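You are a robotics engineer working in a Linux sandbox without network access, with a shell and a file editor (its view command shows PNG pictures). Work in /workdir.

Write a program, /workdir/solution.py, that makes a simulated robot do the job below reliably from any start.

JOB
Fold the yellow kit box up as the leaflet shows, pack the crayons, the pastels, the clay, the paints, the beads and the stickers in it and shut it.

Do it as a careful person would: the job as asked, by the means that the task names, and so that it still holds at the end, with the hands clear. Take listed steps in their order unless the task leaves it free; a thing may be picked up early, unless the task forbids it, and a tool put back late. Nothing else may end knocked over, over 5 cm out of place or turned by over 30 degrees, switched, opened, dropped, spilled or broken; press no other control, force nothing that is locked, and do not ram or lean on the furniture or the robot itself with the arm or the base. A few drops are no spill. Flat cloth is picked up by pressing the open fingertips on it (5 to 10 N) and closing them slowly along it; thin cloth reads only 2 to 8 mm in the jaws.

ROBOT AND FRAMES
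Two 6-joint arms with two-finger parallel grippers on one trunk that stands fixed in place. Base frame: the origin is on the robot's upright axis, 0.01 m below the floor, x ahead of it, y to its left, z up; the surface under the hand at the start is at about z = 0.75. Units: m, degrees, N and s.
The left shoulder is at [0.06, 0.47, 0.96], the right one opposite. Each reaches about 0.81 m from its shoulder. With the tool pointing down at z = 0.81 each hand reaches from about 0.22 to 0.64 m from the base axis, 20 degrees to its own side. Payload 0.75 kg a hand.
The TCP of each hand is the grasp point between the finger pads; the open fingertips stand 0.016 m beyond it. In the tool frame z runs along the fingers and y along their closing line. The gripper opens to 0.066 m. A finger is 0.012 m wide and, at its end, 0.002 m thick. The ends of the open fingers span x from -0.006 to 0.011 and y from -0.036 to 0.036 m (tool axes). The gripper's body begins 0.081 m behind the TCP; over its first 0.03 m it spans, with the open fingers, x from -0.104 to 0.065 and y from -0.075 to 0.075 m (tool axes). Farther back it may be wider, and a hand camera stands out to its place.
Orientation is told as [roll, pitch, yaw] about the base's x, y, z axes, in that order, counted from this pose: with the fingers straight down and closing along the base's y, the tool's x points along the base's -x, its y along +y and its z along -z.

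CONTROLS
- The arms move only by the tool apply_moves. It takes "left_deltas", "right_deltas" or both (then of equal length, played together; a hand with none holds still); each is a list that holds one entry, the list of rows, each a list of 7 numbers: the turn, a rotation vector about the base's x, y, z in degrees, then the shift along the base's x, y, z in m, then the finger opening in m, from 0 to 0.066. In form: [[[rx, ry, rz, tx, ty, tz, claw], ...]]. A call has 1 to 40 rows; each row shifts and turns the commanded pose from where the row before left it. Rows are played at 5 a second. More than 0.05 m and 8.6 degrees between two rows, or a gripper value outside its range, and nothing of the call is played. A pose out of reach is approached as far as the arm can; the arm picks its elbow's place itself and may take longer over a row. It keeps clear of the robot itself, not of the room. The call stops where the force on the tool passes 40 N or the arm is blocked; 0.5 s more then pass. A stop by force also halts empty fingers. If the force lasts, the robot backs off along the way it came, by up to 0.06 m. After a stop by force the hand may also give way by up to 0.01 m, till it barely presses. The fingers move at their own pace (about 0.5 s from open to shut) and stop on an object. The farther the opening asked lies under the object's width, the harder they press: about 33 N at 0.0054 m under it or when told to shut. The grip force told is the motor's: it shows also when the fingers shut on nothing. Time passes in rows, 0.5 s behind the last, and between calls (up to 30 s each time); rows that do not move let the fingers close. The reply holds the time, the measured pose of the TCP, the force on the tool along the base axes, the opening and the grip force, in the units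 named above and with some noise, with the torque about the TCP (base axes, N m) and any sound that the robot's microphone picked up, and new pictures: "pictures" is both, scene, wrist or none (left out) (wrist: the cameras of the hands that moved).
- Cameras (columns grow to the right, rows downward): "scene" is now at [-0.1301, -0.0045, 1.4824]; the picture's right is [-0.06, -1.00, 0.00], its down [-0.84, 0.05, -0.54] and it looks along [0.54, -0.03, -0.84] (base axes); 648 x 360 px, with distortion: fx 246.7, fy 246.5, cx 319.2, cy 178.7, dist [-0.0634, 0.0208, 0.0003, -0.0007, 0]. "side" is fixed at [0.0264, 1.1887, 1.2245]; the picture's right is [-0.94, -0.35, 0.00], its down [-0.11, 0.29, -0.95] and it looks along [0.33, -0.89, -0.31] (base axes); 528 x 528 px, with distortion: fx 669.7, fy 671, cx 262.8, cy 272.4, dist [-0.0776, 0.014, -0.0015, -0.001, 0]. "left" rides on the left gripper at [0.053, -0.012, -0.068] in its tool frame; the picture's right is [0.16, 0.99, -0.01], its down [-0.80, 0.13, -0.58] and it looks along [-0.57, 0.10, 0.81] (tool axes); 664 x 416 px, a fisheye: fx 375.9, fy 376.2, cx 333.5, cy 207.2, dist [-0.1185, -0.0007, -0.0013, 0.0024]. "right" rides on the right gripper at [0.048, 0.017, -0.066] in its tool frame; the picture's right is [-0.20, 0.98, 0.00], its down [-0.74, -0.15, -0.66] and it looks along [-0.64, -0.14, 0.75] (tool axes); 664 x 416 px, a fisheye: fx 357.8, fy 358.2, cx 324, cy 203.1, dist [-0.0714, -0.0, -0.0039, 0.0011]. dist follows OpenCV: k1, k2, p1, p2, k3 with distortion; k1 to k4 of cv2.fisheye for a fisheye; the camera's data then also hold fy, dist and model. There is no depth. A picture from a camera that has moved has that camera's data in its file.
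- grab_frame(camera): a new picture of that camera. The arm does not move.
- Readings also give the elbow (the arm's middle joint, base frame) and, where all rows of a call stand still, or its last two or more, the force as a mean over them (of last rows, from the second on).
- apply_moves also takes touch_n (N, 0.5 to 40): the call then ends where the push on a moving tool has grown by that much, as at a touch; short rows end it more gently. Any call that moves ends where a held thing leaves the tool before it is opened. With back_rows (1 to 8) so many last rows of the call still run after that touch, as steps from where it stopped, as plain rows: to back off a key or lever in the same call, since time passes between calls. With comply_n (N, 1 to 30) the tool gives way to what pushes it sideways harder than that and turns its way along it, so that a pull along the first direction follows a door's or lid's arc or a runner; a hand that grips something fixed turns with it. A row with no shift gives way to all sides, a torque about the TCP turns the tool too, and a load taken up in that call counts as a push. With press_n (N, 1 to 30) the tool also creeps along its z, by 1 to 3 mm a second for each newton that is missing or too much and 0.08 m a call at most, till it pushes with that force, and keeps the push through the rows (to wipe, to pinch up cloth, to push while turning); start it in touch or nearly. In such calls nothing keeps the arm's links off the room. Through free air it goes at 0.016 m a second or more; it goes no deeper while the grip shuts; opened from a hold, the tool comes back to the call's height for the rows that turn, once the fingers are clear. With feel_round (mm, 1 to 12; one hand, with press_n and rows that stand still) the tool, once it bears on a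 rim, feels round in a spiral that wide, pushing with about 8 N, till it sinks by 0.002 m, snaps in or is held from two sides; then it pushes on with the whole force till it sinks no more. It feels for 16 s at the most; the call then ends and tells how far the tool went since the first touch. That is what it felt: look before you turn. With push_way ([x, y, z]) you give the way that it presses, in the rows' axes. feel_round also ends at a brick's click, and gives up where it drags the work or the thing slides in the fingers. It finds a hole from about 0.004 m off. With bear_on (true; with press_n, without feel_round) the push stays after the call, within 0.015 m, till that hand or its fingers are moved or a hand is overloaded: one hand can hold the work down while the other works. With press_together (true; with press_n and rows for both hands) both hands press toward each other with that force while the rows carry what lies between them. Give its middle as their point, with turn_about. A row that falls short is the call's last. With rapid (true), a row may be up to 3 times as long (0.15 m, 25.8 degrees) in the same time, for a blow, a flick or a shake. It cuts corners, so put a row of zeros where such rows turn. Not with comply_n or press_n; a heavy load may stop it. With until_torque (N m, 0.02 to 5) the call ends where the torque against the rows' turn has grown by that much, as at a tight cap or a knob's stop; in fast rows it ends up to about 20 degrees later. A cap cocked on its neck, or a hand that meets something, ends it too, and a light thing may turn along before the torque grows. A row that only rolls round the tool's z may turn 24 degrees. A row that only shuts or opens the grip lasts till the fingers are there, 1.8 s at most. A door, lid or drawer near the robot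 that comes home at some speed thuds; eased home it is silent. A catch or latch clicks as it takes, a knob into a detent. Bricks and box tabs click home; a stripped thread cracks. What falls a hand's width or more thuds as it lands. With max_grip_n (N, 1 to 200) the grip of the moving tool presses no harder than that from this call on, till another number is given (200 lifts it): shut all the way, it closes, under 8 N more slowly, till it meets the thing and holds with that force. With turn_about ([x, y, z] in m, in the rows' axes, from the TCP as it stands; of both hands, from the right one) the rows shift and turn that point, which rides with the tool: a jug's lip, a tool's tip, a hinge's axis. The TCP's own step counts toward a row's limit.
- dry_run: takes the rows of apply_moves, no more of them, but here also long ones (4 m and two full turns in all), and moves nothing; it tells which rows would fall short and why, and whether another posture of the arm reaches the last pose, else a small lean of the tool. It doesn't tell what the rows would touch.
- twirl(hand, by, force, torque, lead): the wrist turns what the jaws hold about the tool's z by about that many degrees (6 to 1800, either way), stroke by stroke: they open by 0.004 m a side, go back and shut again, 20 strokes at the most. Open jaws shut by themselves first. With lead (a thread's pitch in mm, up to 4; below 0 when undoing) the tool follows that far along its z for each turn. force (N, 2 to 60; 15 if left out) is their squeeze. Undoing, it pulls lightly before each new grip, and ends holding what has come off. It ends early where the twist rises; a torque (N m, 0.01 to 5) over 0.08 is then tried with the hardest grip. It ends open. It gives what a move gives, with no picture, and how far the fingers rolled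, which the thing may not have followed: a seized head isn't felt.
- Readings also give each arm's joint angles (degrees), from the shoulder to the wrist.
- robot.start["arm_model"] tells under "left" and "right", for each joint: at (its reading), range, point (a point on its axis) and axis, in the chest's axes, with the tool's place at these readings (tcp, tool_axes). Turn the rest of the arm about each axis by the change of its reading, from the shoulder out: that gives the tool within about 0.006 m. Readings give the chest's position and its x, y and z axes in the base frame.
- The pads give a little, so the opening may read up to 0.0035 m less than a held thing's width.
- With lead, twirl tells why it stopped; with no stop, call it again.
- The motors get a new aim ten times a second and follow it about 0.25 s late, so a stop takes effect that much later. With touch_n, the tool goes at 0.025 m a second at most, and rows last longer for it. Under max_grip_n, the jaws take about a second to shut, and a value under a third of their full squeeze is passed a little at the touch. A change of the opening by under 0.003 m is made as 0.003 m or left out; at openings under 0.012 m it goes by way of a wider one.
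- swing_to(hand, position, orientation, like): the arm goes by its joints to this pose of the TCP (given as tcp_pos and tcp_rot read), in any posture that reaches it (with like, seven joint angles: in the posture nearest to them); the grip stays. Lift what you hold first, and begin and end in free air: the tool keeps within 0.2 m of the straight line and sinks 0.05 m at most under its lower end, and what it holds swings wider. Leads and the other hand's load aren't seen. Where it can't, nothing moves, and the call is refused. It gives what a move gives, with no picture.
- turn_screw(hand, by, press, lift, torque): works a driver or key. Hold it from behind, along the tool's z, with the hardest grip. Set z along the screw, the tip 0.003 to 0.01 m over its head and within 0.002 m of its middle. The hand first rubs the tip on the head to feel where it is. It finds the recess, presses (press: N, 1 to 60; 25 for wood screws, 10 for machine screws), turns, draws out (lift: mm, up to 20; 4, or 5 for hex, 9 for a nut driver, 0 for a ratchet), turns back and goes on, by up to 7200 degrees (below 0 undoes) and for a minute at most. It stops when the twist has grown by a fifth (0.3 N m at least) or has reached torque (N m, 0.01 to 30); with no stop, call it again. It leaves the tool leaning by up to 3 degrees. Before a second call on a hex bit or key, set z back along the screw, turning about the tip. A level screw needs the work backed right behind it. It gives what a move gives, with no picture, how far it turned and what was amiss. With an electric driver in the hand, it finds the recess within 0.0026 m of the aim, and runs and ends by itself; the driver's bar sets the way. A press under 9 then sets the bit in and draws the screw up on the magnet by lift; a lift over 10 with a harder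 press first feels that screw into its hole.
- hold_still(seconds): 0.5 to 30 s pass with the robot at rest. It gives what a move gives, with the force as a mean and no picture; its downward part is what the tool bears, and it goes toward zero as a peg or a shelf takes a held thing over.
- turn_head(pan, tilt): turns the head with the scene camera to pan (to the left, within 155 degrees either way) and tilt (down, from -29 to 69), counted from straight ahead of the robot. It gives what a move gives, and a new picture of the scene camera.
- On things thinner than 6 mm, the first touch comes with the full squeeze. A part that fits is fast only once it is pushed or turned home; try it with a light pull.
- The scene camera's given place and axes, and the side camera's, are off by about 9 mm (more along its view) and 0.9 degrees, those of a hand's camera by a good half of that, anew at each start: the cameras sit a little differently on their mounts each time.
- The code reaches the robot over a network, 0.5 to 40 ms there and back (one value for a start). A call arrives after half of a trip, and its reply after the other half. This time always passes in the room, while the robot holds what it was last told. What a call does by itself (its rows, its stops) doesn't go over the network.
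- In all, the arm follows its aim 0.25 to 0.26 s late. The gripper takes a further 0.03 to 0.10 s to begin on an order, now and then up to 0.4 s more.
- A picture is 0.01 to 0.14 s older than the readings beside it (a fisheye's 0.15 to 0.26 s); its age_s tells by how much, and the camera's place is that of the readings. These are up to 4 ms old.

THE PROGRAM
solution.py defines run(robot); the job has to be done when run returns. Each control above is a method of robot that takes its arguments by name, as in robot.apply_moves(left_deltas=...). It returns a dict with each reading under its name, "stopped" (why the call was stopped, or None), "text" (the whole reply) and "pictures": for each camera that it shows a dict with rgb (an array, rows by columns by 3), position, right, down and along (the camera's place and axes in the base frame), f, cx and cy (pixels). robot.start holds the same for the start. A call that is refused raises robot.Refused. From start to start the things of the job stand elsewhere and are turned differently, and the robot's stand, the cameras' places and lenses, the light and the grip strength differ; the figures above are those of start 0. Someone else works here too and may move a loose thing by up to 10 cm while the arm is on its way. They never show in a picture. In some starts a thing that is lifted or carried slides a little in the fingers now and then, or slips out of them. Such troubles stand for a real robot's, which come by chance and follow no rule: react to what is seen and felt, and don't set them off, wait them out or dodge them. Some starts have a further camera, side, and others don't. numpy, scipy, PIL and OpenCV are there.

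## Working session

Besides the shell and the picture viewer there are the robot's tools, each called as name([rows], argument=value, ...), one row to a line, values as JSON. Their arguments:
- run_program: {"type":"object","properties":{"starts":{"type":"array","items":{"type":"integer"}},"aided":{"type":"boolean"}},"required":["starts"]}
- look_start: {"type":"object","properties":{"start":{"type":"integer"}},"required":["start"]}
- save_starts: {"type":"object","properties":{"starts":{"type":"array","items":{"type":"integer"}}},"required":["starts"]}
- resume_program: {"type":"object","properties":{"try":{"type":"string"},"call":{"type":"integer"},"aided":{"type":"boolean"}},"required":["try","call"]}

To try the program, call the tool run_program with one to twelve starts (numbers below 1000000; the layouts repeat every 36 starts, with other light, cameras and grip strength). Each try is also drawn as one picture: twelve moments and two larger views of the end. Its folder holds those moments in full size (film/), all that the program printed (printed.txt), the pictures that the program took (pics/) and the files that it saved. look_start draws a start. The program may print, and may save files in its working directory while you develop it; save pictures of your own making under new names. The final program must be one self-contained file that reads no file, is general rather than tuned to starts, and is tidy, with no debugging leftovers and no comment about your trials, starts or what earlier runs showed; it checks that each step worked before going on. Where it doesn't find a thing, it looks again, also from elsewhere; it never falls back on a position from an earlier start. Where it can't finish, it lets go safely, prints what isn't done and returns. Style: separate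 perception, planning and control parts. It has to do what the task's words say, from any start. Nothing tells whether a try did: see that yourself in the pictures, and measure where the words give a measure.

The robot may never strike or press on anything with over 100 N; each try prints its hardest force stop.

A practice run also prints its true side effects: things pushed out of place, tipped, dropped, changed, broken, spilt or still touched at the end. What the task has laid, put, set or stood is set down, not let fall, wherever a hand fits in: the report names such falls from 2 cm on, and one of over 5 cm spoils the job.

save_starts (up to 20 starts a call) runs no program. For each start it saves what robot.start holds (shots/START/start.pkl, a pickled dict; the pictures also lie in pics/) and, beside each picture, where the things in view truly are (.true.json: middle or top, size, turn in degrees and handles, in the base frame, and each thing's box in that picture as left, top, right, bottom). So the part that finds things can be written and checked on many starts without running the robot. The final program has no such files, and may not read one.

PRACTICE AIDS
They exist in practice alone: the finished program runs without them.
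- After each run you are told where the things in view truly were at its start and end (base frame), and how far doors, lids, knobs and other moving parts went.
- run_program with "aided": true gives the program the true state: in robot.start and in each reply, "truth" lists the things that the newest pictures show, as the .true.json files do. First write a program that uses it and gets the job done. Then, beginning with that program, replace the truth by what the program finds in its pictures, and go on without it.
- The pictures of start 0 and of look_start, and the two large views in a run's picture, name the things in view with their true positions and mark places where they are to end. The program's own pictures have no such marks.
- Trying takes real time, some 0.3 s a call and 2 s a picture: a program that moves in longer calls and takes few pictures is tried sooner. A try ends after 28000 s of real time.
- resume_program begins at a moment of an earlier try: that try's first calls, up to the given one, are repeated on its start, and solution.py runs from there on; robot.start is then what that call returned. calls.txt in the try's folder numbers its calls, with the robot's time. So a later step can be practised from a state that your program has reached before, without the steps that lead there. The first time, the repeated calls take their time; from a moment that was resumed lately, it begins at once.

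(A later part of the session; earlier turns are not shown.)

```bash
cd /workdir && cat src/57_steps.py && cat pv2.py pv3.py un.py
```

```text
# ======================================================================================
# Planning: the steps, and where the box has to stand for them
# ======================================================================================
LEANS = (-40, -30, -20, -10, 0, 10, 20, 30, 40)
HOLD_SPOTS = {"floor": (-0.06, -0.02, 0.02, 0.06), "middle": (0, 0.02, 0.04), "front": (-0.04, -0.01),
              "back": (0.06, 0.17), "lid": (0.17, 0.2, 0.26)}
# Two rows with room for the fingers between the packs, and for the lid's wings and flap around them.
SLOTS = {"crayons": (-0.047, -0.026), "clay": (0.009, -0.031), "paints": (0.056, -0.038),
         "beads": (-0.054, 0.053), "stickers": (-0.003, 0.052), "pastels": (0.052, 0.04)}
PACKING_ROOM = np.array([(-0.082, -0.078, -WALL), (0.082, 0.087, WALL)])
BESIDE_PACKS = ["floor", "back wall", "lid", "left side", "right side"]
LID_HELD = {"back wall": 90, "lid": 68}
HIDING_PLACES = np.array([(-0.12, 0, 0), (-0.12, 0.25, 0), (0, 0.35, 0)])  # behind the box, as the head sees it
MIDDLE = np.array([0.38, 0.03])  # where both hands reach the box well
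HANDY = 0.42  # the distance from its shoulder at which a hand takes things best
EASY = 3.0  # a cost at which moving the box is not worth while
# `spots` are where the other hand may hold the box. `outcome` holds the angles that a step leaves behind;
# it has worked if the first of them have come up to those in `least`.
Step = namedtuple("Step", "hands make choices touched spots outcome least")


def family(name):
    """A panel, its parent and all that hangs on it."""
    members = [name]
    for child in HINGES:
        if PANELS[child].parent in members:
            members.append(child)
    return members + [PANELS[name].parent]


def side_step(side):
    name = side + " side"
    choices = dict(along=(-0.07, -0.04, -0.01, 0.01, 0.04, 0.07), lean=LEANS, flip=FLIPS, last_tilt=(0, 20))
    return Step(HANDS, partial(flap_folding, name=name, bend=148 * DEG, press=7), choices, family(name), ["floor"],
                {name: 86, side + " front ear": -11, side + " back ear": -15}, 74)


def ear_step(name, bend):
    hand, spots = ("left", ["back"]) if "front" in name else ("right", ["front", "wall"])
    choices = dict(lean=(0, 10, 20, 30), bearing=range(-80, 81, 20), flip=FLIPS)
    touched = family(name) + ["floor", "front wall", "wall top", "inner wall", "back wall", "lid"]
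    return Step([hand], partial(ear_folding, name=name, bend=bend * DEG), choices, touched, spots,
                {name: 0.58 * bend}, 55)


def lid_part_step(name, bend, press, least):
    along = (-0.05, -0.025, 0, 0.025, 0.05) if name == "lid flap" else (-0.025, 0, 0.025, 0.05)
    choices = dict(along=along, lean=LEANS, flip=FLIPS, last_tilt=(-20, 0, 20))
    return Step(["right"], partial(flap_folding, name=name, bend=bend * DEG, press=press), choices, family("lid"),
                ["lid"], {name: 0.6 * bend}, least)


RAISE_FRONT = Step(["left"], front_raising, dict(along=(-0.025, 0, 0.025), lean=LEANS, flip=FLIPS),
                   family("front wall"), ["middle"], {"front wall": 37, "wall top": 54, "inner wall": 3}, (22, 40))
LOCK_FRONT = Step(["left"], front_locking, dict(lean=LEANS, flip=FLIPS),
                  family("front wall") + ["left front ear", "right front ear"], ["floor"],
                  {"front wall": 90, "wall top": 80, "inner wall": 100, "left side": 89, "right side": 89,
                   "left front ear": 90, "right front ear": 90}, 80)
LIFT_LID = Step(["right"], lid_lifting,
                dict(name=("left lid wing", "right lid wing"), along=(0, 0.025), pitch=(5, 15, 25, 35), flip=FLIPS),
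                ["lid", "left lid wing", "right lid wing"], ["wall"], {"back wall": 16}, 10)
SWING_LID = Step(["right"], lid_swinging, dict(along=(-0.02, 0, 0.02), lean=LEANS, flip=FLIPS, tilt=(38, 45)),
                 NAMES, ["wall"], {"lid": 93, "back wall": 88}, 0)
TUCK_FLAP = Step(["left"], flap_tucking, dict(lean=LEANS, flip=FLIPS), NAMES, ["back wall"], SWING_LID.outcome, 0)
NUDGE_LID = Step(["right"], lid_nudging, dict(lean=(30, 40, 50), spin=FLIPS),
                 NAMES, ["front wall"], SWING_LID.outcome, 0)
PRESS_LID = Step(HANDS, lid_pressing, dict(lean=(10, 25, 40), bearing=(-30, 0, 30), spin=(0, 180)),
                 NAMES, [None], SWING_LID.outcome, 0)
FOLDING = [[side_step(side) for side in HANDS],
           [ear_step(side + " front ear", 140) for side in HANDS],
           [RAISE_FRONT],
           [LOCK_FRONT],
           [ear_step(side + " back ear", 150) for side in HANDS],
           [lid_part_step(side + " lid wing", 162, 3, 89) for side in HANDS] + [lid_part_step("lid flap", 102, 0, 44)]]


def holds(world, hand, spot, name):
    """The ways to hold the box at a spot while the named panel is folded."""
    if spot is None:
        return Options(world, hand, staying, dict(q=[PARKED[hand]]))
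    if spot in ("back wall", "front wall"):
        end = 1 if spot == "back wall" else -1
        return Options(world, hand, backing, dict(end=[end], lean=(30, 40, 50), spin=FLIPS), NAMES)
    if spot == "wall":
        return Options(world, hand, wall_holding, dict(along=(0.03, 0.04, 0.05), lean=(30, 38, 46), flip=FLIPS),
                       family("front wall") + ["right front ear"])
    flat = [name for name, frame in panel_frames(world.angles).items() if frame[2, 2] > 0.99]
    across = [x for x in (-0.04, 0.0, 0.04) if x * cross(Z, PANELS[name].axis)[0] <= 0]
    choices = dict(x=across, y=HOLD_SPOTS[spot], lean=(15, 28, 38), bearing=(-50, -25, 0, 25, 50), spin=(0, 180))
    return Options(world, hand, holding, choices, flat)


def first_eye(world, plan):
    return plan.stroke["approach"][0].tip @ inverse(TIP) @ world.mounts[plan.hand]


def plan_survey(world, cameras, changes, busy):
    """Lookouts for the hands from which their cameras tell most about the box.

    `busy` holds the joints of a hand that has to stay where it is.
    """
    rivals, choices = rival_states(world, changes), []
    for hand, places in (("left", (-0.19, -0.1, -0.01)), ("right", (0.11, 0.22, 0.33))):
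        lookouts = Options(world, hand, surveying, dict(x=(-0.04, 0.04, 0.12), y=places, lean=(22, 34),
                                                        bearing=range(-60, 61, 30), spin=(0, 180)), margin=0.02)
        stay = Options(world, hand, staying, dict(q=[busy.get(hand, PARKED[hand])]), NAMES, -1).plans()
        choices.append([(plan, np.zeros(len(rivals) - 1)) for plan in stay]
                       + [(plan, telling_pixels(cameras[hand], first_eye(world, plan), world, rivals))
                          for plan in (() if hand in busy else lookouts.plans())])

    def cost(pair):
        (first, some), (second, more) = pair
        return first.cost + second.cost - np.log(5 + some + more).sum() - np.log((50 + some.sum()) * (50 + more.sum()))

    for (first, _), (second, _) in sorted(itertools.product(*choices), key=cost):
        if sphere_gap(first.spheres, second.spheres) > 0.025:
            return [plan for plan in (first, second) if plan.make.func is surveying]
    return []


def plan_views(world, point):
    """Easy ways for either hand to look steeply down at a point, each from another direction."""
    def direction(plan):
        return unit(first_eye(world, plan)[:3, 3] - point)

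    choices = dict(target=[transform(inverse(world.box), point)], distance=(0.2, 0.25), lean=(10, 25, 40, 55),
                   bearing=(-60, -30, 0, 30, 60), spin=(0, 180))
    plans = [plan._replace(cost=plan.cost + 10 * (1 - direction(plan)[2]))
             for hand in HANDS for plan in Options(world, hand, viewing, choices, margin=0.015).plans()]
    while plans:
        best = cheapest(plans)
        yield best
        plans = [plan for plan in plans if direction(plan) @ direction(best) < np.cos(18 * DEG)]


def slots(world, name):
    """A pack in its place in the box, either way round."""
    size = world.things.get(name, PACKS[name]).size
    return [Solid(world.box @ level_pose(*SLOTS[name], CARD + size[2] / 2, turn), size)
            for turn in (-np.pi / 2, np.pi / 2)]


def nearer_hand(place):
    return HANDS[int(place[1, 3] < 0)]


def packing_step(world, name):
    def make(world, hand, way, lean):
        return handling(world, hand, slots(world, name)[way], lean, 1)

    hands = [nearer_hand(world.things[name].pose)] if name in world.things else HANDS
    return Step(hands, make, dict(way=(0, 1), lean=(-24, -12, 0, 12, 24)), BESIDE_PACKS, [None], {}, 0)


def is_packed(world, name, pack, neatly):
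    """Whether a pack lies in the box clear of the lid's wings and flap and, if `neatly`, of the other packs' places."""
    points = transform(inverse(world.box), corners(pack))
    inside = np.all((PACKING_ROOM[0] < points) & (points < PACKING_ROOM[1]))
    place = slots(world, name)[0]._replace(size=pack.size)
    return inside and (not neatly or cdist(corners(pack), corners(place)).min(1).max() < 0.012)


def is_free(world, name, spot):
    """Whether a pack has room to lie at a spot of the table."""
    room = Room(world)
    gaps = solid_gaps(np.array([[[*spot.pose[:3, 3], np.hypot(*spot.size[:2]) / 2]]]), room.frames({}), room.halves)
    others = [each != name for each in room.names]
    return gaps[0, others].min() > 0.008 and within(world.table_outline, spot.pose[:3, 3], 0.05)


def nearer_spots(world, name):
    """A pack at free places on the table where it is easier to take, its length toward the nearer shoulder."""
    pack = world.things[name]
    shoulder, height = world.kinematics[nearer_hand(pack.pose)].shoulder, world.table + pack.size[2] / 2
    spots = [pack._replace(pose=level_pose(*shoulder[:2] + distance * polar(bearing), height, bearing))
             for bearing in np.arange(-40, 41, 10) * DEG for distance in HANDY + np.linspace(-0.09, 0.09, 4)]
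    return [spot for spot in spots if is_free(world, name, spot)]


def is_short(take, put):
    """Whether a pack is moved so little that it need not be lifted over anything."""
    distance, angle = separation(take.stroke["set"][0].tip, put.stroke["set"][0].tip)
    return float(distance < 0.022 and angle < 20 * DEG)


def plan_transfer(world, name, goals):
    """The easiest way to take a pack and, with the same grasp, to set it down at one of the goals."""
    grasps, teams = dict(lean=(-36, -24, -12, 0, 12, 24, 36), flip=FLIPS), [NO_TEAM]
    touched = [name, *BESIDE_PACKS]
    for hand in HANDS:
        for take in Options(world, hand, handling, dict(pack=[world.things[name]], **grasps), touched).plans()[:8]:
            grasp = {key: [take.make.keywords[key]] for key in grasps}
            teams += [Team(take.cost + put.cost - is_short(take, put), None, take, put)
                      for put in Options(world, hand, handling, dict(pack=goals, **grasp), touched).plans()]
    return cheapest(teams)


def plan_rake(world, name):
    """The stroke that slides a pack which cannot be taken to a free spot at a handy distance, or None."""
    pack, plans = world.things[name], []
    for hand, heading in itertools.product(HANDS, range(0, 360, 20)):
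        spot = pack._replace(pose=pose((*RAKE * polar(heading * DEG), 0)) @ pack.pose)
        before, after = (abs(np.linalg.norm(each.pose[:2, 3] - world.kinematics[hand].shoulder[:2]) - HANDY)
                         for each in (pack, spot))
        if after < max(before - 0.03, 0.12) and is_free(world, name, spot):
            choices = dict(pack=[pack], heading=[heading], lean=range(-22, 56, 11), flip=FLIPS)
            plans += [plan._replace(cost=plan.cost + 30 * after)
                      for plan in Options(world, hand, raking, choices, [name]).plans()]
    return cheapest(plans)


def pairings(world, steps):
    """The options of the working and of the holding hand for each of some steps of one kind."""
    workers = [(step, Options(world, hand, step.make, step.choices, step.touched))
               for step in steps for hand in step.hands]
    return [(step, working, holds(world, other(working.hand), spot, next(iter(step.outcome), None)))
            for step, working in workers for spot in step.spots]


def placements(world):
    """Motions that slide the box over the table without touching the leaflet or the robot, and their costs."""
    room, box = Room(world), world.box
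    names, frames, halves = (each[len(PANELS):] for each in (room.names, room.frames({}), room.halves))
    packs = np.array([name in PACKS for name in names])
    rim = transform(inverse(box), world.edge_points()[::6])
    for dx, dy, turn in itertools.product(np.linspace(-0.125, 0.125, 11), np.linspace(-0.2, 0.2, 11),
                                          np.linspace(-40, 40, 9)):
        goal = pose(box[:3, 3] + (dx, dy, 0), rotation(Z * turn * DEG) @ box[:3, :3])
        if goal[0, 0] < -0.7 and within(world.table_outline, transform(goal, PANELS["floor"].outline), -0.01).all():
            sweep = np.array([transform(blend(box, goal, share), rim) for share in np.linspace(0, 1, 7)])
            gaps = solid_gaps(np.pad(sweep, ((0, 0), (0, 0), (0, 1))), frames, halves).min(2)
            if np.all(gaps[:, ~packs] > np.minimum(gaps[0, ~packs] - MM, 0.012)):
                travel = np.linalg.norm(sweep[-1] - sweep[0], axis=1).max()
                straying = np.diff(np.linalg.norm([box[:2, 3] - MIDDLE, goal[:2, 3] - MIDDLE], axis=1))[0]
                crowding = np.diff(shortfall(gaps[[0, -1]][:, packs], 0.035, 0).sum(1))[0]
                shoving = np.mean(gaps[1:, packs] < 0.005, 0).sum()
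                yield travel * (4 + 25 * shoving) + 3 * straying + crowding, goal @ inverse(box)


def plan_drag(world, motion):
    standing = [name for name in ("left side", "right side") if world.angles[name] > 65 * DEG]
    if not standing or lid_turn(world) > LID_OVER:
        return None
    choices = dict(name=standing, along=(-0.05, 0, 0.05), lean=(-35, -18, 0, 18, 35), flip=FLIPS)
    make, touched = partial(dragging, motion=motion), NAMES + list(PACKS)
    return cheapest(plan for hand in HANDS for plan in Options(world, hand, make, choices, touched).plans())


def better_placement(world, groups, least):
    """The drag to a place at which groups of pairings cost less than `least`, the drag included, or None."""
    def reach_cost(motion):
        return sum(min(sum(options.reach(motion)[1].min(initial=np.inf) for options in pair) for _, *pair in pairs)
                   for pairs in groups)

    best = None
    places = sorted(((cost + reach_cost(motion), cost, motion) for cost, motion in placements(world)),
                    key=lambda entry: entry[0])
    for tried, (bound, cost, motion) in enumerate(places):
        if bound + 0.02 * tried >= least:
            break
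        cost += sum(best_team(world, pairs, motion).cost for pairs in groups)
        drag = cost < least and plan_drag(world, motion)
        if drag and cost + 0.3 * drag.cost < least:
            best, least = drag, cost + 0.3 * drag.cost
    return best


def plan_slide(world, merit):
    """The drag that does most for `merit`, a length that depends on the box's motion, or None."""
    places = sorted(((cost - 40 * merit(motion), motion) for cost, motion in placements(world)
                     if merit(motion) > merit(UNMOVED) + 0.01), key=lambda entry: entry[0])
    return next(filter(None, (plan_drag(world, motion) for _, motion in places[:40])), None)


def plan_room(world, points):
    """The drag that takes the box away from some points, or None."""
    rim = world.edge_points()[::3]
    return plan_slide(world, lambda motion: min(cdist(transform(motion, rim), points).min(), RAKE + 0.03))


def plan_return(world):
    """The drag that brings the box back toward the middle if it is far from there, or None."""
    return plan_slide(world, lambda motion: -max(np.linalg.norm((motion @ world.box)[:2, 3] - MIDDLE), 0.08))


from pv import *
from multiprocessing import Pool
def one(i):
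    o=PV[i]; v,w=load(o); inbox=np.abs(transform(inverse(w.box),o['true'])[:2]).max()<.09
    if o['kind'] not in ('survey','paints') and inbox and i%4: return None
    w.things={}; p=find_pack_near(v,w,'paints',None if o['kind']=='survey' else slots(w,'paints')[0])
    if p and p.pose[2,3]<w.table+.0105: p=None
    T=Solid(level_pose(*o['true'][:2],w.table+CARD+.009,o['yaw']*DEG),PACKS['paints'].size)
    return i,o['kind'],inbox,p and cdist(corners(p),corners(T)).min(1).max()/MM,plainness(v,w,'paints',p)
with Pool(2) as P: Rr=[r for r in P.map(one,range(len(PV)),8) if r]
for kind in ('survey','paints','other'):
  for inbox in (0,1):
    a=[r for r in Rr if (r[1] if r[1] in ('survey','paints') else 'other')==kind and r[2]==inbox]; e=np.array([r[3] for r in a if r[3]])
    print(kind,'in box' if inbox else 'not in',len(a),'found',len(e),'phantom',(e>30).sum(),'8-30',((e>8)&(e<=30)).sum(),'median %.1f'%np.median(e),[(r[0],round(r[3] or -1),round(float(r[4]),2)) for r in a if (r[3] or 0)>(8 if kind=='paints' else 30) or kind=='paints' and not r[3]][:14])
for n,v,w in unaided():
    p=find_pack_near(v,w,'paints',None if n in (572,573) else slots(w,'paints')[0])
    if p: c=transform(inverse(w.box),corners(p))/MM; print(n,c.mean(0)[:2].round(),c.min(0)[:2].round(),c.max(0)[:2].round(),'%.2f'%plainness(v,w,'paints',p))
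from pv import *
ims=[]; U={f'u{n}':(v,w,n not in (572,573)) for n,v,w in unaided()}
for a in sys.argv[1:]:
    v,w,near=U[a] if a in U else (*load(PV[int(a)]),PV[int(a)]['kind']!='survey'); s=slots(w,'paints')[0]
    p=find_pack_near(v,w,'paints',near and s or None)
    im=np.ascontiguousarray((255*(v.lens['rgb'][...,::-1]/255.)**.75).astype(np.uint8)); raw=im.copy(); m=v.mask('paints')>0
    im[m]=im[m]*.6+np.array([0,0,100]); im[v.lettering>0]=(255,255,0)
    if p:
        for q in v.project(w.eye(v),corners(p)): cv2.circle(im,tuple(np.round(q).astype(int)),3,(0,255,0),-1)
    c=v.project(w.eye(v),(p or s).pose[:3,3]); t=np.vstack([cv2.getRectSubPix(x,(220,190),tuple(map(float,c))) for x in (raw,im)]); cv2.putText(t,a,(3,14),0,.5,(0,255,0),1); ims.append(t)
while len(ims)%6: ims.append(ims[0]*0)
cv2.imwrite('/tmp/a.png',np.vstack([np.hstack(ims[i:i+6]) for i in range(0,len(ims),6)]))
# rebuild the world of an unaided try from its pictures (needs save_starts)
from lib import *
def rebuild(run):
    d=glob.glob(f'/workdir/runs/{run}')[0]; S=pickle.load(open(f"/workdir/shots/{d.split('start')[1]}/start.pkl",'rb')); w=World(KIN); given={}
    for v in views_of(S,HANDS):
        given[v.camera]=inverse(KIN[v.camera].read_tcp(S))@v.given_pose; w.mounts[v.camera]=fit_mount(v,given[v.camera])
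    def view(n,width=OPEN):
        f=glob.glob(f'{d}/pics/{n:03d}_*.png')[0]; c=f[:-4].split('_')[-1]; p={k:np.array(x) if isinstance(x,list) else x for k,x in json.load(open(f[:-3]+'json')).items()}; p['rgb']=cv2.imread(f)[...,::-1]
        v=View(c,p,{},{c:width},w.casts.get(c,1))
        if c in HANDS: v.joints[c]=KIN[c].solve(v.given_pose@inverse(given[c]))
        return v
    N=sorted(int(os.path.basename(f)[:3]) for f in glob.glob(d+'/pics/*.png')); N=[n for n in N if n>2][:16]
    w.casts['scene']=typical_colour([view(N[0])],PLATE_POINTS); scene=view(N[1]); _,x,y,yaw=search_blank(scene,scene.given_pose)
    w.state[w.slots['box']]=0,0,yaw,x,y,TABLE_GUESS
    table=transform(w.box,(EDGE_POINTS+.05*EDGE_OUTWARDS)[BLANK_RIM]); table=table[sample(scene.mask('table'),scene.project(scene.given_pose,table))>.9]
    for h,ns in zip(HANDS,(N[2:9],N[9:])): w.casts[h]=typical_colour([view(n) for n in ns],table)/typical_colour([scene],table)
    V=[scene]+[view(n) for n in N[2:]]
    w.refine(V,match_outline,(4,4,4,8,5,3,3),[align_to_blank(v,inverse(w.box)@w.eye(v)) for v in V]); w.table_outline=find_table(scene,w.eye(scene),w.table)
    return w,view
def folded(w,view,ns,x,y,yaw):
    w.locked=list(LOCK_FRONT.outcome); A={**LOCK_FRONT.outcome,'left back ear':88,'right back ear':88,'left lid wing':100,'right lid wing':100,'lid flap':60}
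    w.expect({k:v*DEG for k,v in A.items()}); w.state[w.slots['box'][2:5]]=yaw*DEG,x,y
    locate_box(w,{},*[view(n,AJAR) for n in ns]); print('box',w.part('box')[3:5],w.part('box')[2]/DEG)
def tellp(w,p):
    if not p: return None
    c=transform(inverse(w.box),corners(p))/MM; return c.mean(0)[:2].round(),c.min(0)[:2].round(),c.max(0)[:2].round(),(p.size[:2]/MM).round()
if __name__=='__main__':
    out=[]
    for run,steps in (('080_start1008',[((709,711,712),(.39,.07,165),[(715,'crayons')]),((888,890,891),(.47,.035,157),[(894,'crayons')])]),('080_start1017',[((436,438,439),(.36,0,-162),[(554,'paints')]),((570,572,573),(.36,0,-162),[(572,'paints'),(573,'paints'),(577,'paints'),(580,'paints'),(583,'paints')])])):
        w,view=rebuild(run)
        for ns,g,cases in steps:
            folded(w,view,ns,*g)
            for n,name in cases:
                v=view(n,AJAR if n in ns else OPEN); laid=slots(w,name)[0]; p=find_pack_near(v,w,name,None if n in ns else laid)
                print(run,n,name,tellp(w,p),'plain %.2f laid %.2f'%(plainness(v,w,name,p),plainness(v,w,name,laid)))
                out.append((run,n,(v.camera,v.lens,v.joints,v.widths,w.casts[v.camera]),w.state.copy(),w.mounts,w.table_outline,name))
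    pickle.dump(out,open('/tmp/un.pkl','wb'))
```

```bash
cd /workdir && cat src/40_vision.py src/30_box.py
```

```text
# ======================================================================================
# Perception: pictures
# ======================================================================================
Pack = namedtuple("Pack", "size hue saturation")
PACKS = {"crayons": Pack(MM * np.array([87, 51.5, 18]), 5, 0.68),
         "pastels": Pack(MM * np.array([75, 43, 19]), 214, 0.62),
         "clay": Pack(MM * np.array([70, 36, 21]), 128, 0.56),
         "paints": Pack(MM * np.array([62, 32, 18]), 27, 0.7),
         "beads": Pack(MM * np.array([48, 36, 21]), 333, 0.42),
         "stickers": Pack(MM * np.array([52, 40, 16]), 272, 0.42)}
COLOURS = [*PACKS, "table", "card", "grey", "dark"]


def tint(hue, saturation):
    return saturation * np.exp(1j * DEG * hue)


def muted(chroma):
    """Strong colours differ by their hue alone; their saturation changes with the gloss."""
    return chroma / np.maximum(np.abs(chroma) / 0.62, 1)


class View:
    """One picture with its lens and the state of the arms when it was taken; `cast` is the camera's colour cast."""

    def __init__(self, camera, picture, joints, widths, cast=1):
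        self.camera, self.lens, self.joints, self.widths = camera, picture, joints, widths
        self.rgb = cv2.GaussianBlur(np.float32(np.divide(picture["rgb"], cast)), (0, 0), 0.8)
        self.brightness = self.rgb.mean(2)
        self.warmth = self.rgb[..., 0] - self.rgb[..., 2]
        self.yellowness = self.warmth / (3 * self.brightness + 30)
        left, _, right = np.linalg.svd(np.stack([picture[axis] for axis in ("right", "down", "along")], 1))
        self.given_pose = pose(picture["position"], left @ right)

    def balanced(self, cast):
        return View(self.camera, self.lens, self.joints, self.widths, cast)

    @cached_property
    def chroma(self):
        """Each pixel's saturation and hue as one complex number."""
        hue, saturation, _ = cv2.split(cv2.cvtColor(self.rgb / 255, cv2.COLOR_RGB2HSV))
        return tint(hue, saturation)

    @cached_property
    def tints(self):
        """The chroma of each of COLOURS in this picture's light."""
        hue, saturation = np.angle(self.chroma, deg=True) % 360, np.abs(self.chroma)

        def typical(first, last, least, default):
            chosen = (hue > first) & (hue < last) & (saturation > least) & (self.brightness > 55)
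            return (np.median(hue[chosen]), np.median(saturation[chosen])) if chosen.mean() > 0.01 else default

        table, card = typical(140, 245, 0.13, (200, 0.3)), typical(34, 65, 0.45, (44, 0.68))
        tints = {name: tint(pack.hue, pack.saturation) for name, pack in PACKS.items()}
        tints.update(table=tint(table[0], min(table[1], 0.48)), card=tint(*card), grey=0)
        tints.update(pastels=tint(214, max(0.58, abs(tints["table"]) + 0.26)), paints=tint(card[0] - 15, card[1]))
        return tints

    @cached_property
    def labels(self):
        """For each pixel, the number of the nearest of COLOURS."""
        nearest = np.argmin([np.abs(muted(self.chroma) - muted(each)) for each in self.tints.values()], 0)
        return np.where(self.rgb.max(2) > 33, nearest, COLOURS.index("dark"))

    def mask(self, *colours):
        return np.isin(self.labels, [COLOURS.index(colour) for colour in colours]).astype(np.float32)

    @cached_property
    def white(self):
        table = self.brightness[self.mask("table") > 0]
        return self.mask("grey") * (self.brightness > 0.8 * np.median(np.r_[table, 255]))

    @cached_property
    def lettering(self):
        """Mask of fine, pale marks on orange; they tell the paints from card that lies in the shade."""
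        red, green, blue = cv2.split(self.rgb)
        paler, brighter = (cv2.morphologyEx(image, cv2.MORPH_TOPHAT, np.ones((11, 11)))
                           for image in (blue / (red + 15), np.log(green + 15)))
        return np.float32((paler > 0.1) & (brighter > 0.06) & (cv2.blur(self.mask("paints"), (21, 21)) > 0.4))

    @cached_property
    def backdrop(self):
        """+1 where the picture shows card, -1 where it shows the table or the leaflet."""
        paper = cv2.morphologyEx(cv2.morphologyEx(self.white, cv2.MORPH_OPEN, np.ones((3, 3))),
                                 cv2.MORPH_CLOSE, np.ones((21, 21)))
        return np.where(paper * (self.camera not in HANDS), -1, (self.yellowness > 0.12) - self.mask("table"))

    def pixels(self, local):
        """Where points given in the camera's frame show in the picture."""
        k = self.lens["dist"]
        if self.lens["model"] == "fisheye":
            radius = np.hypot(local[..., 0], local[..., 1]) + 1e-12
            angle = np.minimum(np.arctan2(radius, local[..., 2]), 1.5)
            square = angle ** 2
            scale = angle * (1 + square * (k[0] + square * (k[1] + square * (k[2] + square * k[3])))) / radius
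            x, y = local[..., 0] * scale, local[..., 1] * scale
        else:
            depth = np.maximum(local[..., 2], 1e-3)
            a, b = local[..., 0] / depth, local[..., 1] / depth
            square = np.minimum(a * a + b * b, 4)
            scale = 1 + square * (k[0] + square * (k[1] + square * k[4]))
            x = a * scale + 2 * k[2] * a * b + k[3] * (square + 2 * a * a)
            y = b * scale + k[2] * (square + 2 * b * b) + 2 * k[3] * a * b
        return np.stack([self.lens["f"] * x + self.lens["cx"], self.lens["fy"] * y + self.lens["cy"]], -1)

    def project(self, eye, points):
        return self.pixels((points - eye[:3, 3]) @ eye[:3, :3])

    def silhouette(self, eye, *bodies):
        """Mask of what convex bodies, each given by its corners, cover in the picture."""
        mask = np.zeros(self.brightness.shape, np.uint8)
        for body in bodies:
            cv2.fillConvexPoly(mask, cv2.convexHull(np.round(self.project(eye, body)).astype(np.int32)), 1)
        return mask > 0

    def hidden(self, mount):
        """Mask of the fingers in the picture of their own camera."""
        width = self.widths[self.camera]
        blade = np.concatenate([finger_section(height, width) for height in np.arange(0, 0.061, 0.01)])
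        root = np.array(list(itertools.product((-0.02, 0.022), width / 2 + np.linspace(0, 0.034, 4), (-0.042, -0.07))))
        return self.silhouette(mount, blade, root, blade * [1, -1, 1], root * [1, -1, 1])

    def cover(self, eye, outlines, shrink=1):
        """Mask of what flat shapes, each given by closely spaced points, cover in the picture."""
        mask = np.zeros(self.brightness[::shrink, ::shrink].shape, np.uint8)
        pixels = np.round(16 / shrink * self.project(eye, np.concatenate(outlines))).astype(np.int32)
        for outline in np.split(pixels, np.cumsum([len(outline) for outline in outlines])[:-1]):
            cv2.fillPoly(mask, [outline], 1, shift=4)
        return mask

    def edge_pixels(self, eye, points, tangents, outwards):
        """Pixels of points on an edge, and the edge's outward normals in the picture."""
        pixels = self.project(eye, points)
        along = self.project(eye, points + MM * tangents) - pixels
        normals = unit(along[..., ::-1] * [1, -1])
        facing = np.sum((self.project(eye, points + MM * outwards) - pixels) * normals, -1, keepdims=True)
        return pixels, normals * np.where(facing < 0, -1, 1)


def sample(image, pixels):
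    grid = np.asarray(pixels, np.float32)
    if grid.ndim == 2:
        return sample(image, grid[:, None])[:, 0]
    if not grid.size:
        return np.zeros(grid.shape[:2] + image.shape[2:], image.dtype)
    return cv2.remap(image, grid, None, cv2.INTER_LINEAR, borderValue=0)


def typical_colour(views, points):
    """The proportions of red, green and blue that some pictures mostly show at some points."""
    colours = np.concatenate([sample(view.rgb, view.project(view.given_pose, points)) for view in views])
    lit = np.r_[colours[colours.min(1) > 25], np.ones((1, 3))]
    return np.median(lit / lit.mean(1, keepdims=True), 0)


class Profiles:
    """Short lines across an expected edge, sampled every half pixel."""

    def __init__(self, pixels, normals, reach):
        steps = np.arange(-reach - 3, reach + 3.1, 0.5)
        self.offsets = steps[6:-6]
        self.grid = pixels[:, None] + normals[:, None] * steps[None, :, None]

    def flanks(self, image):
        values = sample(image, self.grid)
        return values[:, :-12], values[:, 12:]

    def slope(self, image):
        values = sample(image, self.grid)
        return values[:, 8:-4] - values[:, 4:-8]

    def peak(self, strength, allowed):
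        """Which lines have an allowed peak, and its offset in pixels."""
        rows = np.arange(len(strength))
        best = np.clip(np.argmax(strength * allowed, 1), 1, strength.shape[1] - 2)
        before, top, after = (strength[rows, best + shift] for shift in (-1, 0, 1))
        found = allowed[rows, best] & (top >= before) & (top >= after) & (top > 0)
        return found, self.offsets[best] + 0.25 * (before - after) / np.minimum(before - 2 * top + after, -1e-6)


def finger_edges(width):
    """The fingers' outline as the hand's own camera sees it: points, tangents, outward directions."""
    sections = np.array([finger_section(height, width) for height in np.arange(0.002, 0.04, 0.0015)])
    end = np.linspace([-0.001, width / 2, 0.016], [0.005, width / 2, 0.016], 12)
    points, tangents, outwards = [end], [np.tile(X, (12, 1))], [np.tile(Z, (12, 1))]
    for corner in (0, 2):
        points.append(sections[:, corner])
        tangents.append(unit(np.gradient(sections[:, corner], axis=0)))
        outwards.append(unit(sections[:, corner] - sections.mean(1)))
    return [np.concatenate(part + [half * [1, -1, 1] for half in part]) for part in (points, tangents, outwards)]


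def fit_mount(view, mount):
    """Corrects a hand camera's pose in the tool frame by the outline of the open fingers."""
    edges = finger_edges(view.widths[view.camera])
    value = view.rgb.max(2)
    _, normals = view.edge_pixels(mount, *edges)
    shifts = MM * np.mgrid[-12:13, -12:13, -24:25:3].reshape(3, -1).T
    pixels = view.pixels(transform(inverse(mount), edges[0][::3]) - shifts[:, None])
    soft = cv2.GaussianBlur(np.log(value + 20), (0, 0), 2)
    contrast = sample(soft, pixels + 4 * normals[::3]) - sample(soft, pixels - 4 * normals[::3])
    twist = np.r_[0, 0, 0, shifts[np.argmax(contrast.sum(1))]]
    prior = np.diag(np.repeat([0.3 * DEG, 10 * MM], 3) ** -2.0)
    for reach in (10, 6, 4, 3, 3):
        pixels, normals = view.edge_pixels(mount @ small_pose(twist), *edges)
        profiles = Profiles(pixels, normals, reach)
        inside, outside = profiles.flanks(value)
        found, offsets = profiles.peak(profiles.slope(value), (inside < 0.6 * outside) & (inside < 90))
        slopes = np.stack([np.sum((view.project(mount @ small_pose(twist + step), edges[0]) - pixels) * normals, 1)
                           for step in 1e-6 * np.eye(6)], 1) / 1e-6
        weighted = slopes.T * found / np.hypot(1, 4 * offsets / reach)
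        twist += np.linalg.solve(weighted @ slopes + prior, weighted @ (offsets * found) - prior @ twist)
    return mount @ small_pose(twist)


# ======================================================================================
# Model of the box: origin under the middle of its floor, x to its right side, y to its back
# ======================================================================================
CARD = 0.003
HALF_DEPTH, WALL, LID = 0.0915, 0.05, 0.1746
EAR_CREASE = 0.0883
Panel = namedtuple("Panel", "parent pivot axis outline creases")


def make_panels():
    """The blank's panels as they lie flat. `creases` numbers the outline's edges that are not cut."""
    def symmetric(half):
        return half + [(-x, y) for x, y in half[::-1]]

    panels = {
        "floor": Panel(None, (0, 0), X, symmetric([(0.0965, -0.0915), (0.0965, 0.0915)]), (0, 1, 2, 3)),
        "front wall": Panel("floor", (0, -0.0915), -X, symmetric([(0.097, -0.1415), (0.097, -0.0915)]), (1, 3)),
        "wall top": Panel("front wall", (0, -0.1415), -X, symmetric([(0.094, -0.1485), (0.094, -0.1415)]), (1, 3)),
        "inner wall": Panel("wall top", (0, -0.1485), -X, symmetric(
            [(0.036, -0.195), (0.038, -0.1975), (0.068, -0.1975), (0.07, -0.195), (0.0905, -0.195),
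             (0.0935, -0.1485)]), (5,)),
        "back wall": Panel("floor", (0, 0.0915), X, symmetric([(0.097, 0.0915), (0.097, 0.1417)]), (1, 3)),
        "lid": Panel("back wall", (0, 0.1417), X, symmetric([(0.094, 0.1417), (0.094, 0.3148)]), (0, 1, 2, 3)),
        "lid flap": Panel("lid", (0, 0.3148), X, symmetric([(0.09, 0.3148), (0.0785, 0.357)]), (3,)),
    }
    sided = {
        "side": Panel("floor", (0.0965, 0), -Y, [(0.0965, -0.0883), (0.1465, -0.0883), (0.1465, 0.0883),
                                                 (0.0965, 0.0883)], (0, 2, 3)),
        "front ear": Panel("side", (0.122, -0.0883), -X, [(0.1, -0.0883), (0.1, -0.1465), (0.135, -0.1465),
                                                          (0.1447, -0.127), (0.1447, -0.0883)], (4,)),
        "back ear": Panel("side", (0.122, 0.0883), X, [(0.145, 0.0883), (0.145, 0.125), (0.135, 0.1445),
                                                       (0.1, 0.1445), (0.1, 0.0883)], (4,)),
        "lid wing": Panel("lid", (0.092, 0.228), -Y, [(0.094, 0.147), (0.108, 0.153), (0.122, 0.168),
                                                      (0.1365, 0.193), (0.1367, 0.291), (0.094, 0.3088)], (5,)),
    }
    for side, sign in (("right", 1), ("left", -1)):
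        for name, panel in sided.items():
            panels[f"{side} {name}"] = Panel(
                f"{side} side" if panel.parent == "side" else panel.parent, (sign * panel.pivot[0], panel.pivot[1]),
                panel.axis * [1, sign, 1], [(sign * x, y) for x, y in panel.outline], panel.creases)
    return {name: panel._replace(pivot=np.array([*panel.pivot, CARD / 2]),
                                 outline=np.array([[x, y, CARD / 2] for x, y in panel.outline]))
            for name, panel in panels.items()}


PANELS = make_panels()
NAMES = list(PANELS)
HINGES = NAMES[1:]
FLAT_SOLIDS = {name: Solid(pose((panel.outline.min(0) + panel.outline.max(0)) / 2),
                           np.ptp(panel.outline, axis=0) + CARD * Z)
               for name, panel in PANELS.items()}


def panel_frames(angles):
    """For each panel, the pose that carries it from the flat blank to its folded place."""
    frames = {"floor": np.eye(4)}
    for name in HINGES:
        panel = PANELS[name]
        frames[name] = frames[panel.parent] @ turn_about(panel.pivot, panel.axis, angles.get(name, 0.0))
    return frames


def sample_edges(step=0.004):
    """Points along the panels' edges: place, outward direction, the panel's number and whether the edge is cut."""
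    samples = []
    for number, panel in enumerate(PANELS.values()):
        for edge, (start, end) in enumerate(zip(panel.outline, np.roll(panel.outline, -1, 0))):
            length = np.linalg.norm(end - start)
            outward = cross(unit(end - start), Z)
            outward *= np.sign(outward @ (start - panel.outline.mean(0)))
            if length >= 0.008:
                samples += [(start + unit(end - start) * along, outward, number, edge not in panel.creases)
                            for along in np.linspace(0.003, length - 0.003, max(1, int(length / step)))]
    return [np.array(column) for column in zip(*samples)]


EDGE_POINTS, EDGE_OUTWARDS, EDGE_OWNERS, EDGE_CUT = sample_edges()
SLIT = (np.abs(np.abs(EDGE_POINTS[:, 0]) - 0.0985) < 0.002) & (np.abs(EDGE_POINTS[:, 1]) < 0.146)
BLANK_RIM = EDGE_CUT & ~SLIT
```

```bash
cd /workdir && cat src/10_geometry.py && grep -n "PLAN\b" src/*.py | head && cat pv.py ed.py && grep -n "def raking" -A32 src/55_strokes.py && grep -n "def handling" -A36 src/55_strokes.py
```

```text
"""Folds the yellow kit box, packs the six packs into it and shuts it."""
import itertools
import re
from collections import namedtuple
from contextlib import suppress
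from functools import cached_property, partial

import cv2
import numpy as np
from scipy.optimize import least_squares
from scipy.spatial.distance import cdist
from scipy.spatial.transform import Rotation

# ======================================================================================
# Geometry
# ======================================================================================
DEG = np.pi / 180
MM = 0.001
X, Y, Z = np.eye(3)
NO_LOAD = np.zeros(6)  # force and torque
HANDS = ("left", "right")
Solid = namedtuple("Solid", "pose size")


class Failure(Exception):
    """A step that cannot be done or did not work."""


class Slip(Failure):
    """What the jaws held has given way or slipped out."""


def other(hand):
    return HANDS[1 - HANDS.index(hand)]


def unit(v):
    v = np.asarray(v, float)
    return v / (np.linalg.norm(v, axis=-1, keepdims=True) + 1e-12)


def cross(a, b, forward=np.array([1, 2, 0]), back=np.array([2, 0, 1])):
    return a.take(forward, -1) * b.take(back, -1) - a.take(back, -1) * b.take(forward, -1)


def polar(angle):
    return np.array([np.cos(angle), np.sin(angle)])


def wrap(angle):
    return (angle + np.pi) % (2 * np.pi) - np.pi


def rotation(vector):
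    return cv2.Rodrigues(np.asarray(vector, float))[0]


def rotation_vector(matrix):
    return Rotation.from_matrix(matrix).as_rotvec()


def pose(position=(0, 0, 0), axes=np.eye(3)):
    result = np.eye(4)
    result[:3, :3], result[:3, 3] = axes, position
    return result


def small_pose(twist):
    """Pose from a rotation vector followed by a shift."""
    return pose(twist[3:], rotation(twist[:3]))


def inverse(frame):
    return pose(-frame[:3, :3].T @ frame[:3, 3], frame[:3, :3].T)


def transform(frame, points):
    return np.asarray(points, float) @ frame[:3, :3].T + frame[:3, 3]


def turn_about(point, axis, angle):
    axes = rotation(np.asarray(axis) * angle)
    return pose(point - axes @ point, axes)


def blend(start, end, share):
    turn = rotation_vector(end[:3, :3] @ start[:3, :3].T)
    return pose(start[:3, 3] + share * (end[:3, 3] - start[:3, 3]), rotation(share * turn) @ start[:3, :3])


def separation(start, end):
    """Distance and angle between two poses."""
    return (np.linalg.norm(end[:3, 3] - start[:3, 3]),
            np.linalg.norm(rotation_vector(end[:3, :3] @ start[:3, :3].T)))


def corners(solid):
    return transform(solid.pose, np.array(list(itertools.product((-0.5, 0.5), repeat=3))) * solid.size)


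def level_pose(x, y, z, yaw):
    return pose((x, y, z), rotation(Z * yaw))


def within(outline, points, margin=0.0):
    """Which points lie over a convex outline, at least `margin` inside its edges."""
    inwards = cross(Z, unit(np.roll(outline, -1, 0) - outline))
    inwards *= np.sign(np.sum(inwards * (outline.mean(0) - outline), 1))[:, None]
    return np.all(points @ inwards.T - np.sum(inwards * outline, 1) > margin, -1)


src/45_estimate.py:6:PLAN = np.mgrid[0:1:CELL, -0.8:0.8:CELL].transpose(1, 2, 0)
src/45_estimate.py:176:    return view.project(eye, np.dstack([PLAN, np.full(PLAN.shape[:2], height)]))
src/45_estimate.py:187:        best = max(best, (scores.max(), *PLAN[np.unravel_index(np.argmax(scores), scores.shape)], yaw))
src/47_things.py:38:        best = max(best, (scores.max(), *PLAN[np.unravel_index(np.argmax(scores), scores.shape)], yaw))
src/47_things.py:124:    hull = cv2.convexHull(PLAN[large].astype(np.float32))[:, 0]
from lib import *
import warnings; warnings.simplefilter('ignore')
PV=pickle.load(open('/workdir/pv.pkl','rb'))
def load(o):
    w=World(KIN); w.state=o['state'].copy(); w.mounts=o['mounts']; w.table_outline=o['outline']
    return View(o['c'],dict(o['p'],rgb=cv2.imread(o['f'])[...,::-1]),o['q'],o['wd'],o['cast']),w
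def unaided():
    for run,n,va,state,mounts,outline,name in pickle.load(open('/workdir/un.pkl','rb')):
        w=World(KIN); w.state=state; w.mounts=mounts; w.table_outline=outline; yield n,View(*va),w
import glob
def sub(f,a,b):
    f=glob.glob(f'/workdir/src/{f}*')[0]; s=open(f).read(); assert s.count(a)>=1,(f,a); open(f,'w').write(s.replace(a,b,1))
def between(f,a,b,new):
    f=glob.glob(f'/workdir/src/{f}*')[0]; s=open(f).read(); i=s.index(a); j=s.index(b,i+1) if b else len(s); open(f,'w').write(s[:i]+new+s[j:])
322:def raking(world, hand, pack, heading, lean, flip):
323-    """The fingertips press on a pack and slide it over the table."""
324-    turn = rotation(Z * heading * DEG)
325-
326-    def at(share, pull=0.0):
327-        axes = turn @ rotation(Y * lean * (1 - share / 2) * DEG) @ tool_axes(-Z, flip * Y)
328-        point = pack.pose[:3, 3] + turn @ (share * RAKE, 0, pack.size[2] / 2 + tip_lift(axes))
329-        return Waypoint(pose(point, axes), 0.014, SLOW, np.r_[turn @ (pull, 0, -6), 0, 0, 0])
330-
331-    return {"approach": [raised(at(0), 0.06), raised(at(0), 0.012)], "set": [at(0)],
332-            "rake": [at(0.1, 3), at(0.9, 3), at(1)], "leave": [raised(at(1), 0), raised(at(1), 0.06)]}
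333-
334-
335-def staying(world, hand, q):
336-    return {"approach": [Waypoint(world.tip(hand, q), OPEN)]}
337-
338-
339-def wall_holding(world, hand, along, lean, flip):
340-    """Grips the locked front wall from aside and bears down on it; gets away from under the raised lid."""
341-    crease = Crease(world, "front wall", along, lean, flip)
342-    lid_up = {"back wall": np.pi / 2, "lid": 22 * DEG, "lid flap": 80 * DEG}
343-    around, above, away = (crease.place(0, point, tilt, 0.036, angles=lid_up)
344-                           for point, tilt in (((-0.0035, 0.03), 0), ((-0.0035, 0.064), 16), ((0.08, 0.08), 16)))
345-    gripping = around._replace(width=0)
346-    return {"approach": [raised(above, 0.02), around], "grip": [gripping],
347-            "hold": [gripping._replace(load=np.r_[-10 * Z, 0, 0, 0])],
348-            "leave": [gripping, around, above, away]}
349-
350-
351-def lid_lifting(world, hand, name, along, pitch, flip):
352-    """Takes a wing and swings lid and back wall up together, far enough for a finger to get behind them."""
353-    wing, start = world.angles[name], world.angles["back wall"]
354-    flat = Crease(world, name, along, pitch, flip).place(0, 0.024 * polar(wing), 90 - wing / DEG, 0.036)
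302:def handling(world, hand, pack, lean, flip):
303-    """The fingers take a pack across its width, or set it down and let go of it.
304-
305-    They hold it as low as they can, so that it has room to slide.
306-    """
307-    _, width, height = pack.size
308-    axes = pack.pose[:3, :3] @ rotation(Y * lean * DEG) @ tool_axes(-Z, flip * Y)
309-    bottom = pack.pose[:3, 3] - height / 2 * Z
310-    wide = min(width + (0.012 if bottom[2] > world.table + CARD / 2 else 0.018), OPEN)
311-    touching = Waypoint(pose(bottom + tip_lift(axes) * Z, axes), wide, SLOW, np.r_[-3 * Z, 0, 0, 0])
312-    around = Waypoint(pose(MM * Z) @ touching.tip, wide)
313-    gripping, released = around._replace(width=0), around._replace(width=min(width + 0.007, OPEN))
314-    return {"approach": [raised(around, CARRYING), raised(around, height + 0.01)],
315-            "reach": [shifted(around, 0.006 * Z)], "touch": [touching], "grip": [around, gripping],
316-            "lift": [shifted(gripping, 0.02 * Z), raised(gripping, CARRYING)],
317-            "lower": [shifted(gripping, 0.03 * Z)], "sink": [shifted(gripping, 0.009 * Z)],
318-            "set": [gripping._replace(pace=SLOW, load=touching.load)],
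319-            "release": [gripping, released], "leave": [shifted(released, 0.025 * Z), raised(released, CARRYING)]}
320-
321-
322-def raking(world, hand, pack, heading, lean, flip):
323-    """The fingertips press on a pack and slide it over the table."""
324-    turn = rotation(Z * heading * DEG)
325-
326-    def at(share, pull=0.0):
327-        axes = turn @ rotation(Y * lean * (1 - share / 2) * DEG) @ tool_axes(-Z, flip * Y)
328-        point = pack.pose[:3, 3] + turn @ (share * RAKE, 0, pack.size[2] / 2 + tip_lift(axes))
329-        return Waypoint(pose(point, axes), 0.014, SLOW, np.r_[turn @ (pull, 0, -6), 0, 0, 0])
330-
331-    return {"approach": [raised(at(0), 0.06), raised(at(0), 0.012)], "set": [at(0)],
332-            "rake": [at(0.1, 3), at(0.9, 3), at(1)], "leave": [raised(at(1), 0), raised(at(1), 0.06)]}
333-
334-
335-def staying(world, hand, q):
336-    return {"approach": [Waypoint(world.tip(hand, q), OPEN)]}
337-
338-
```

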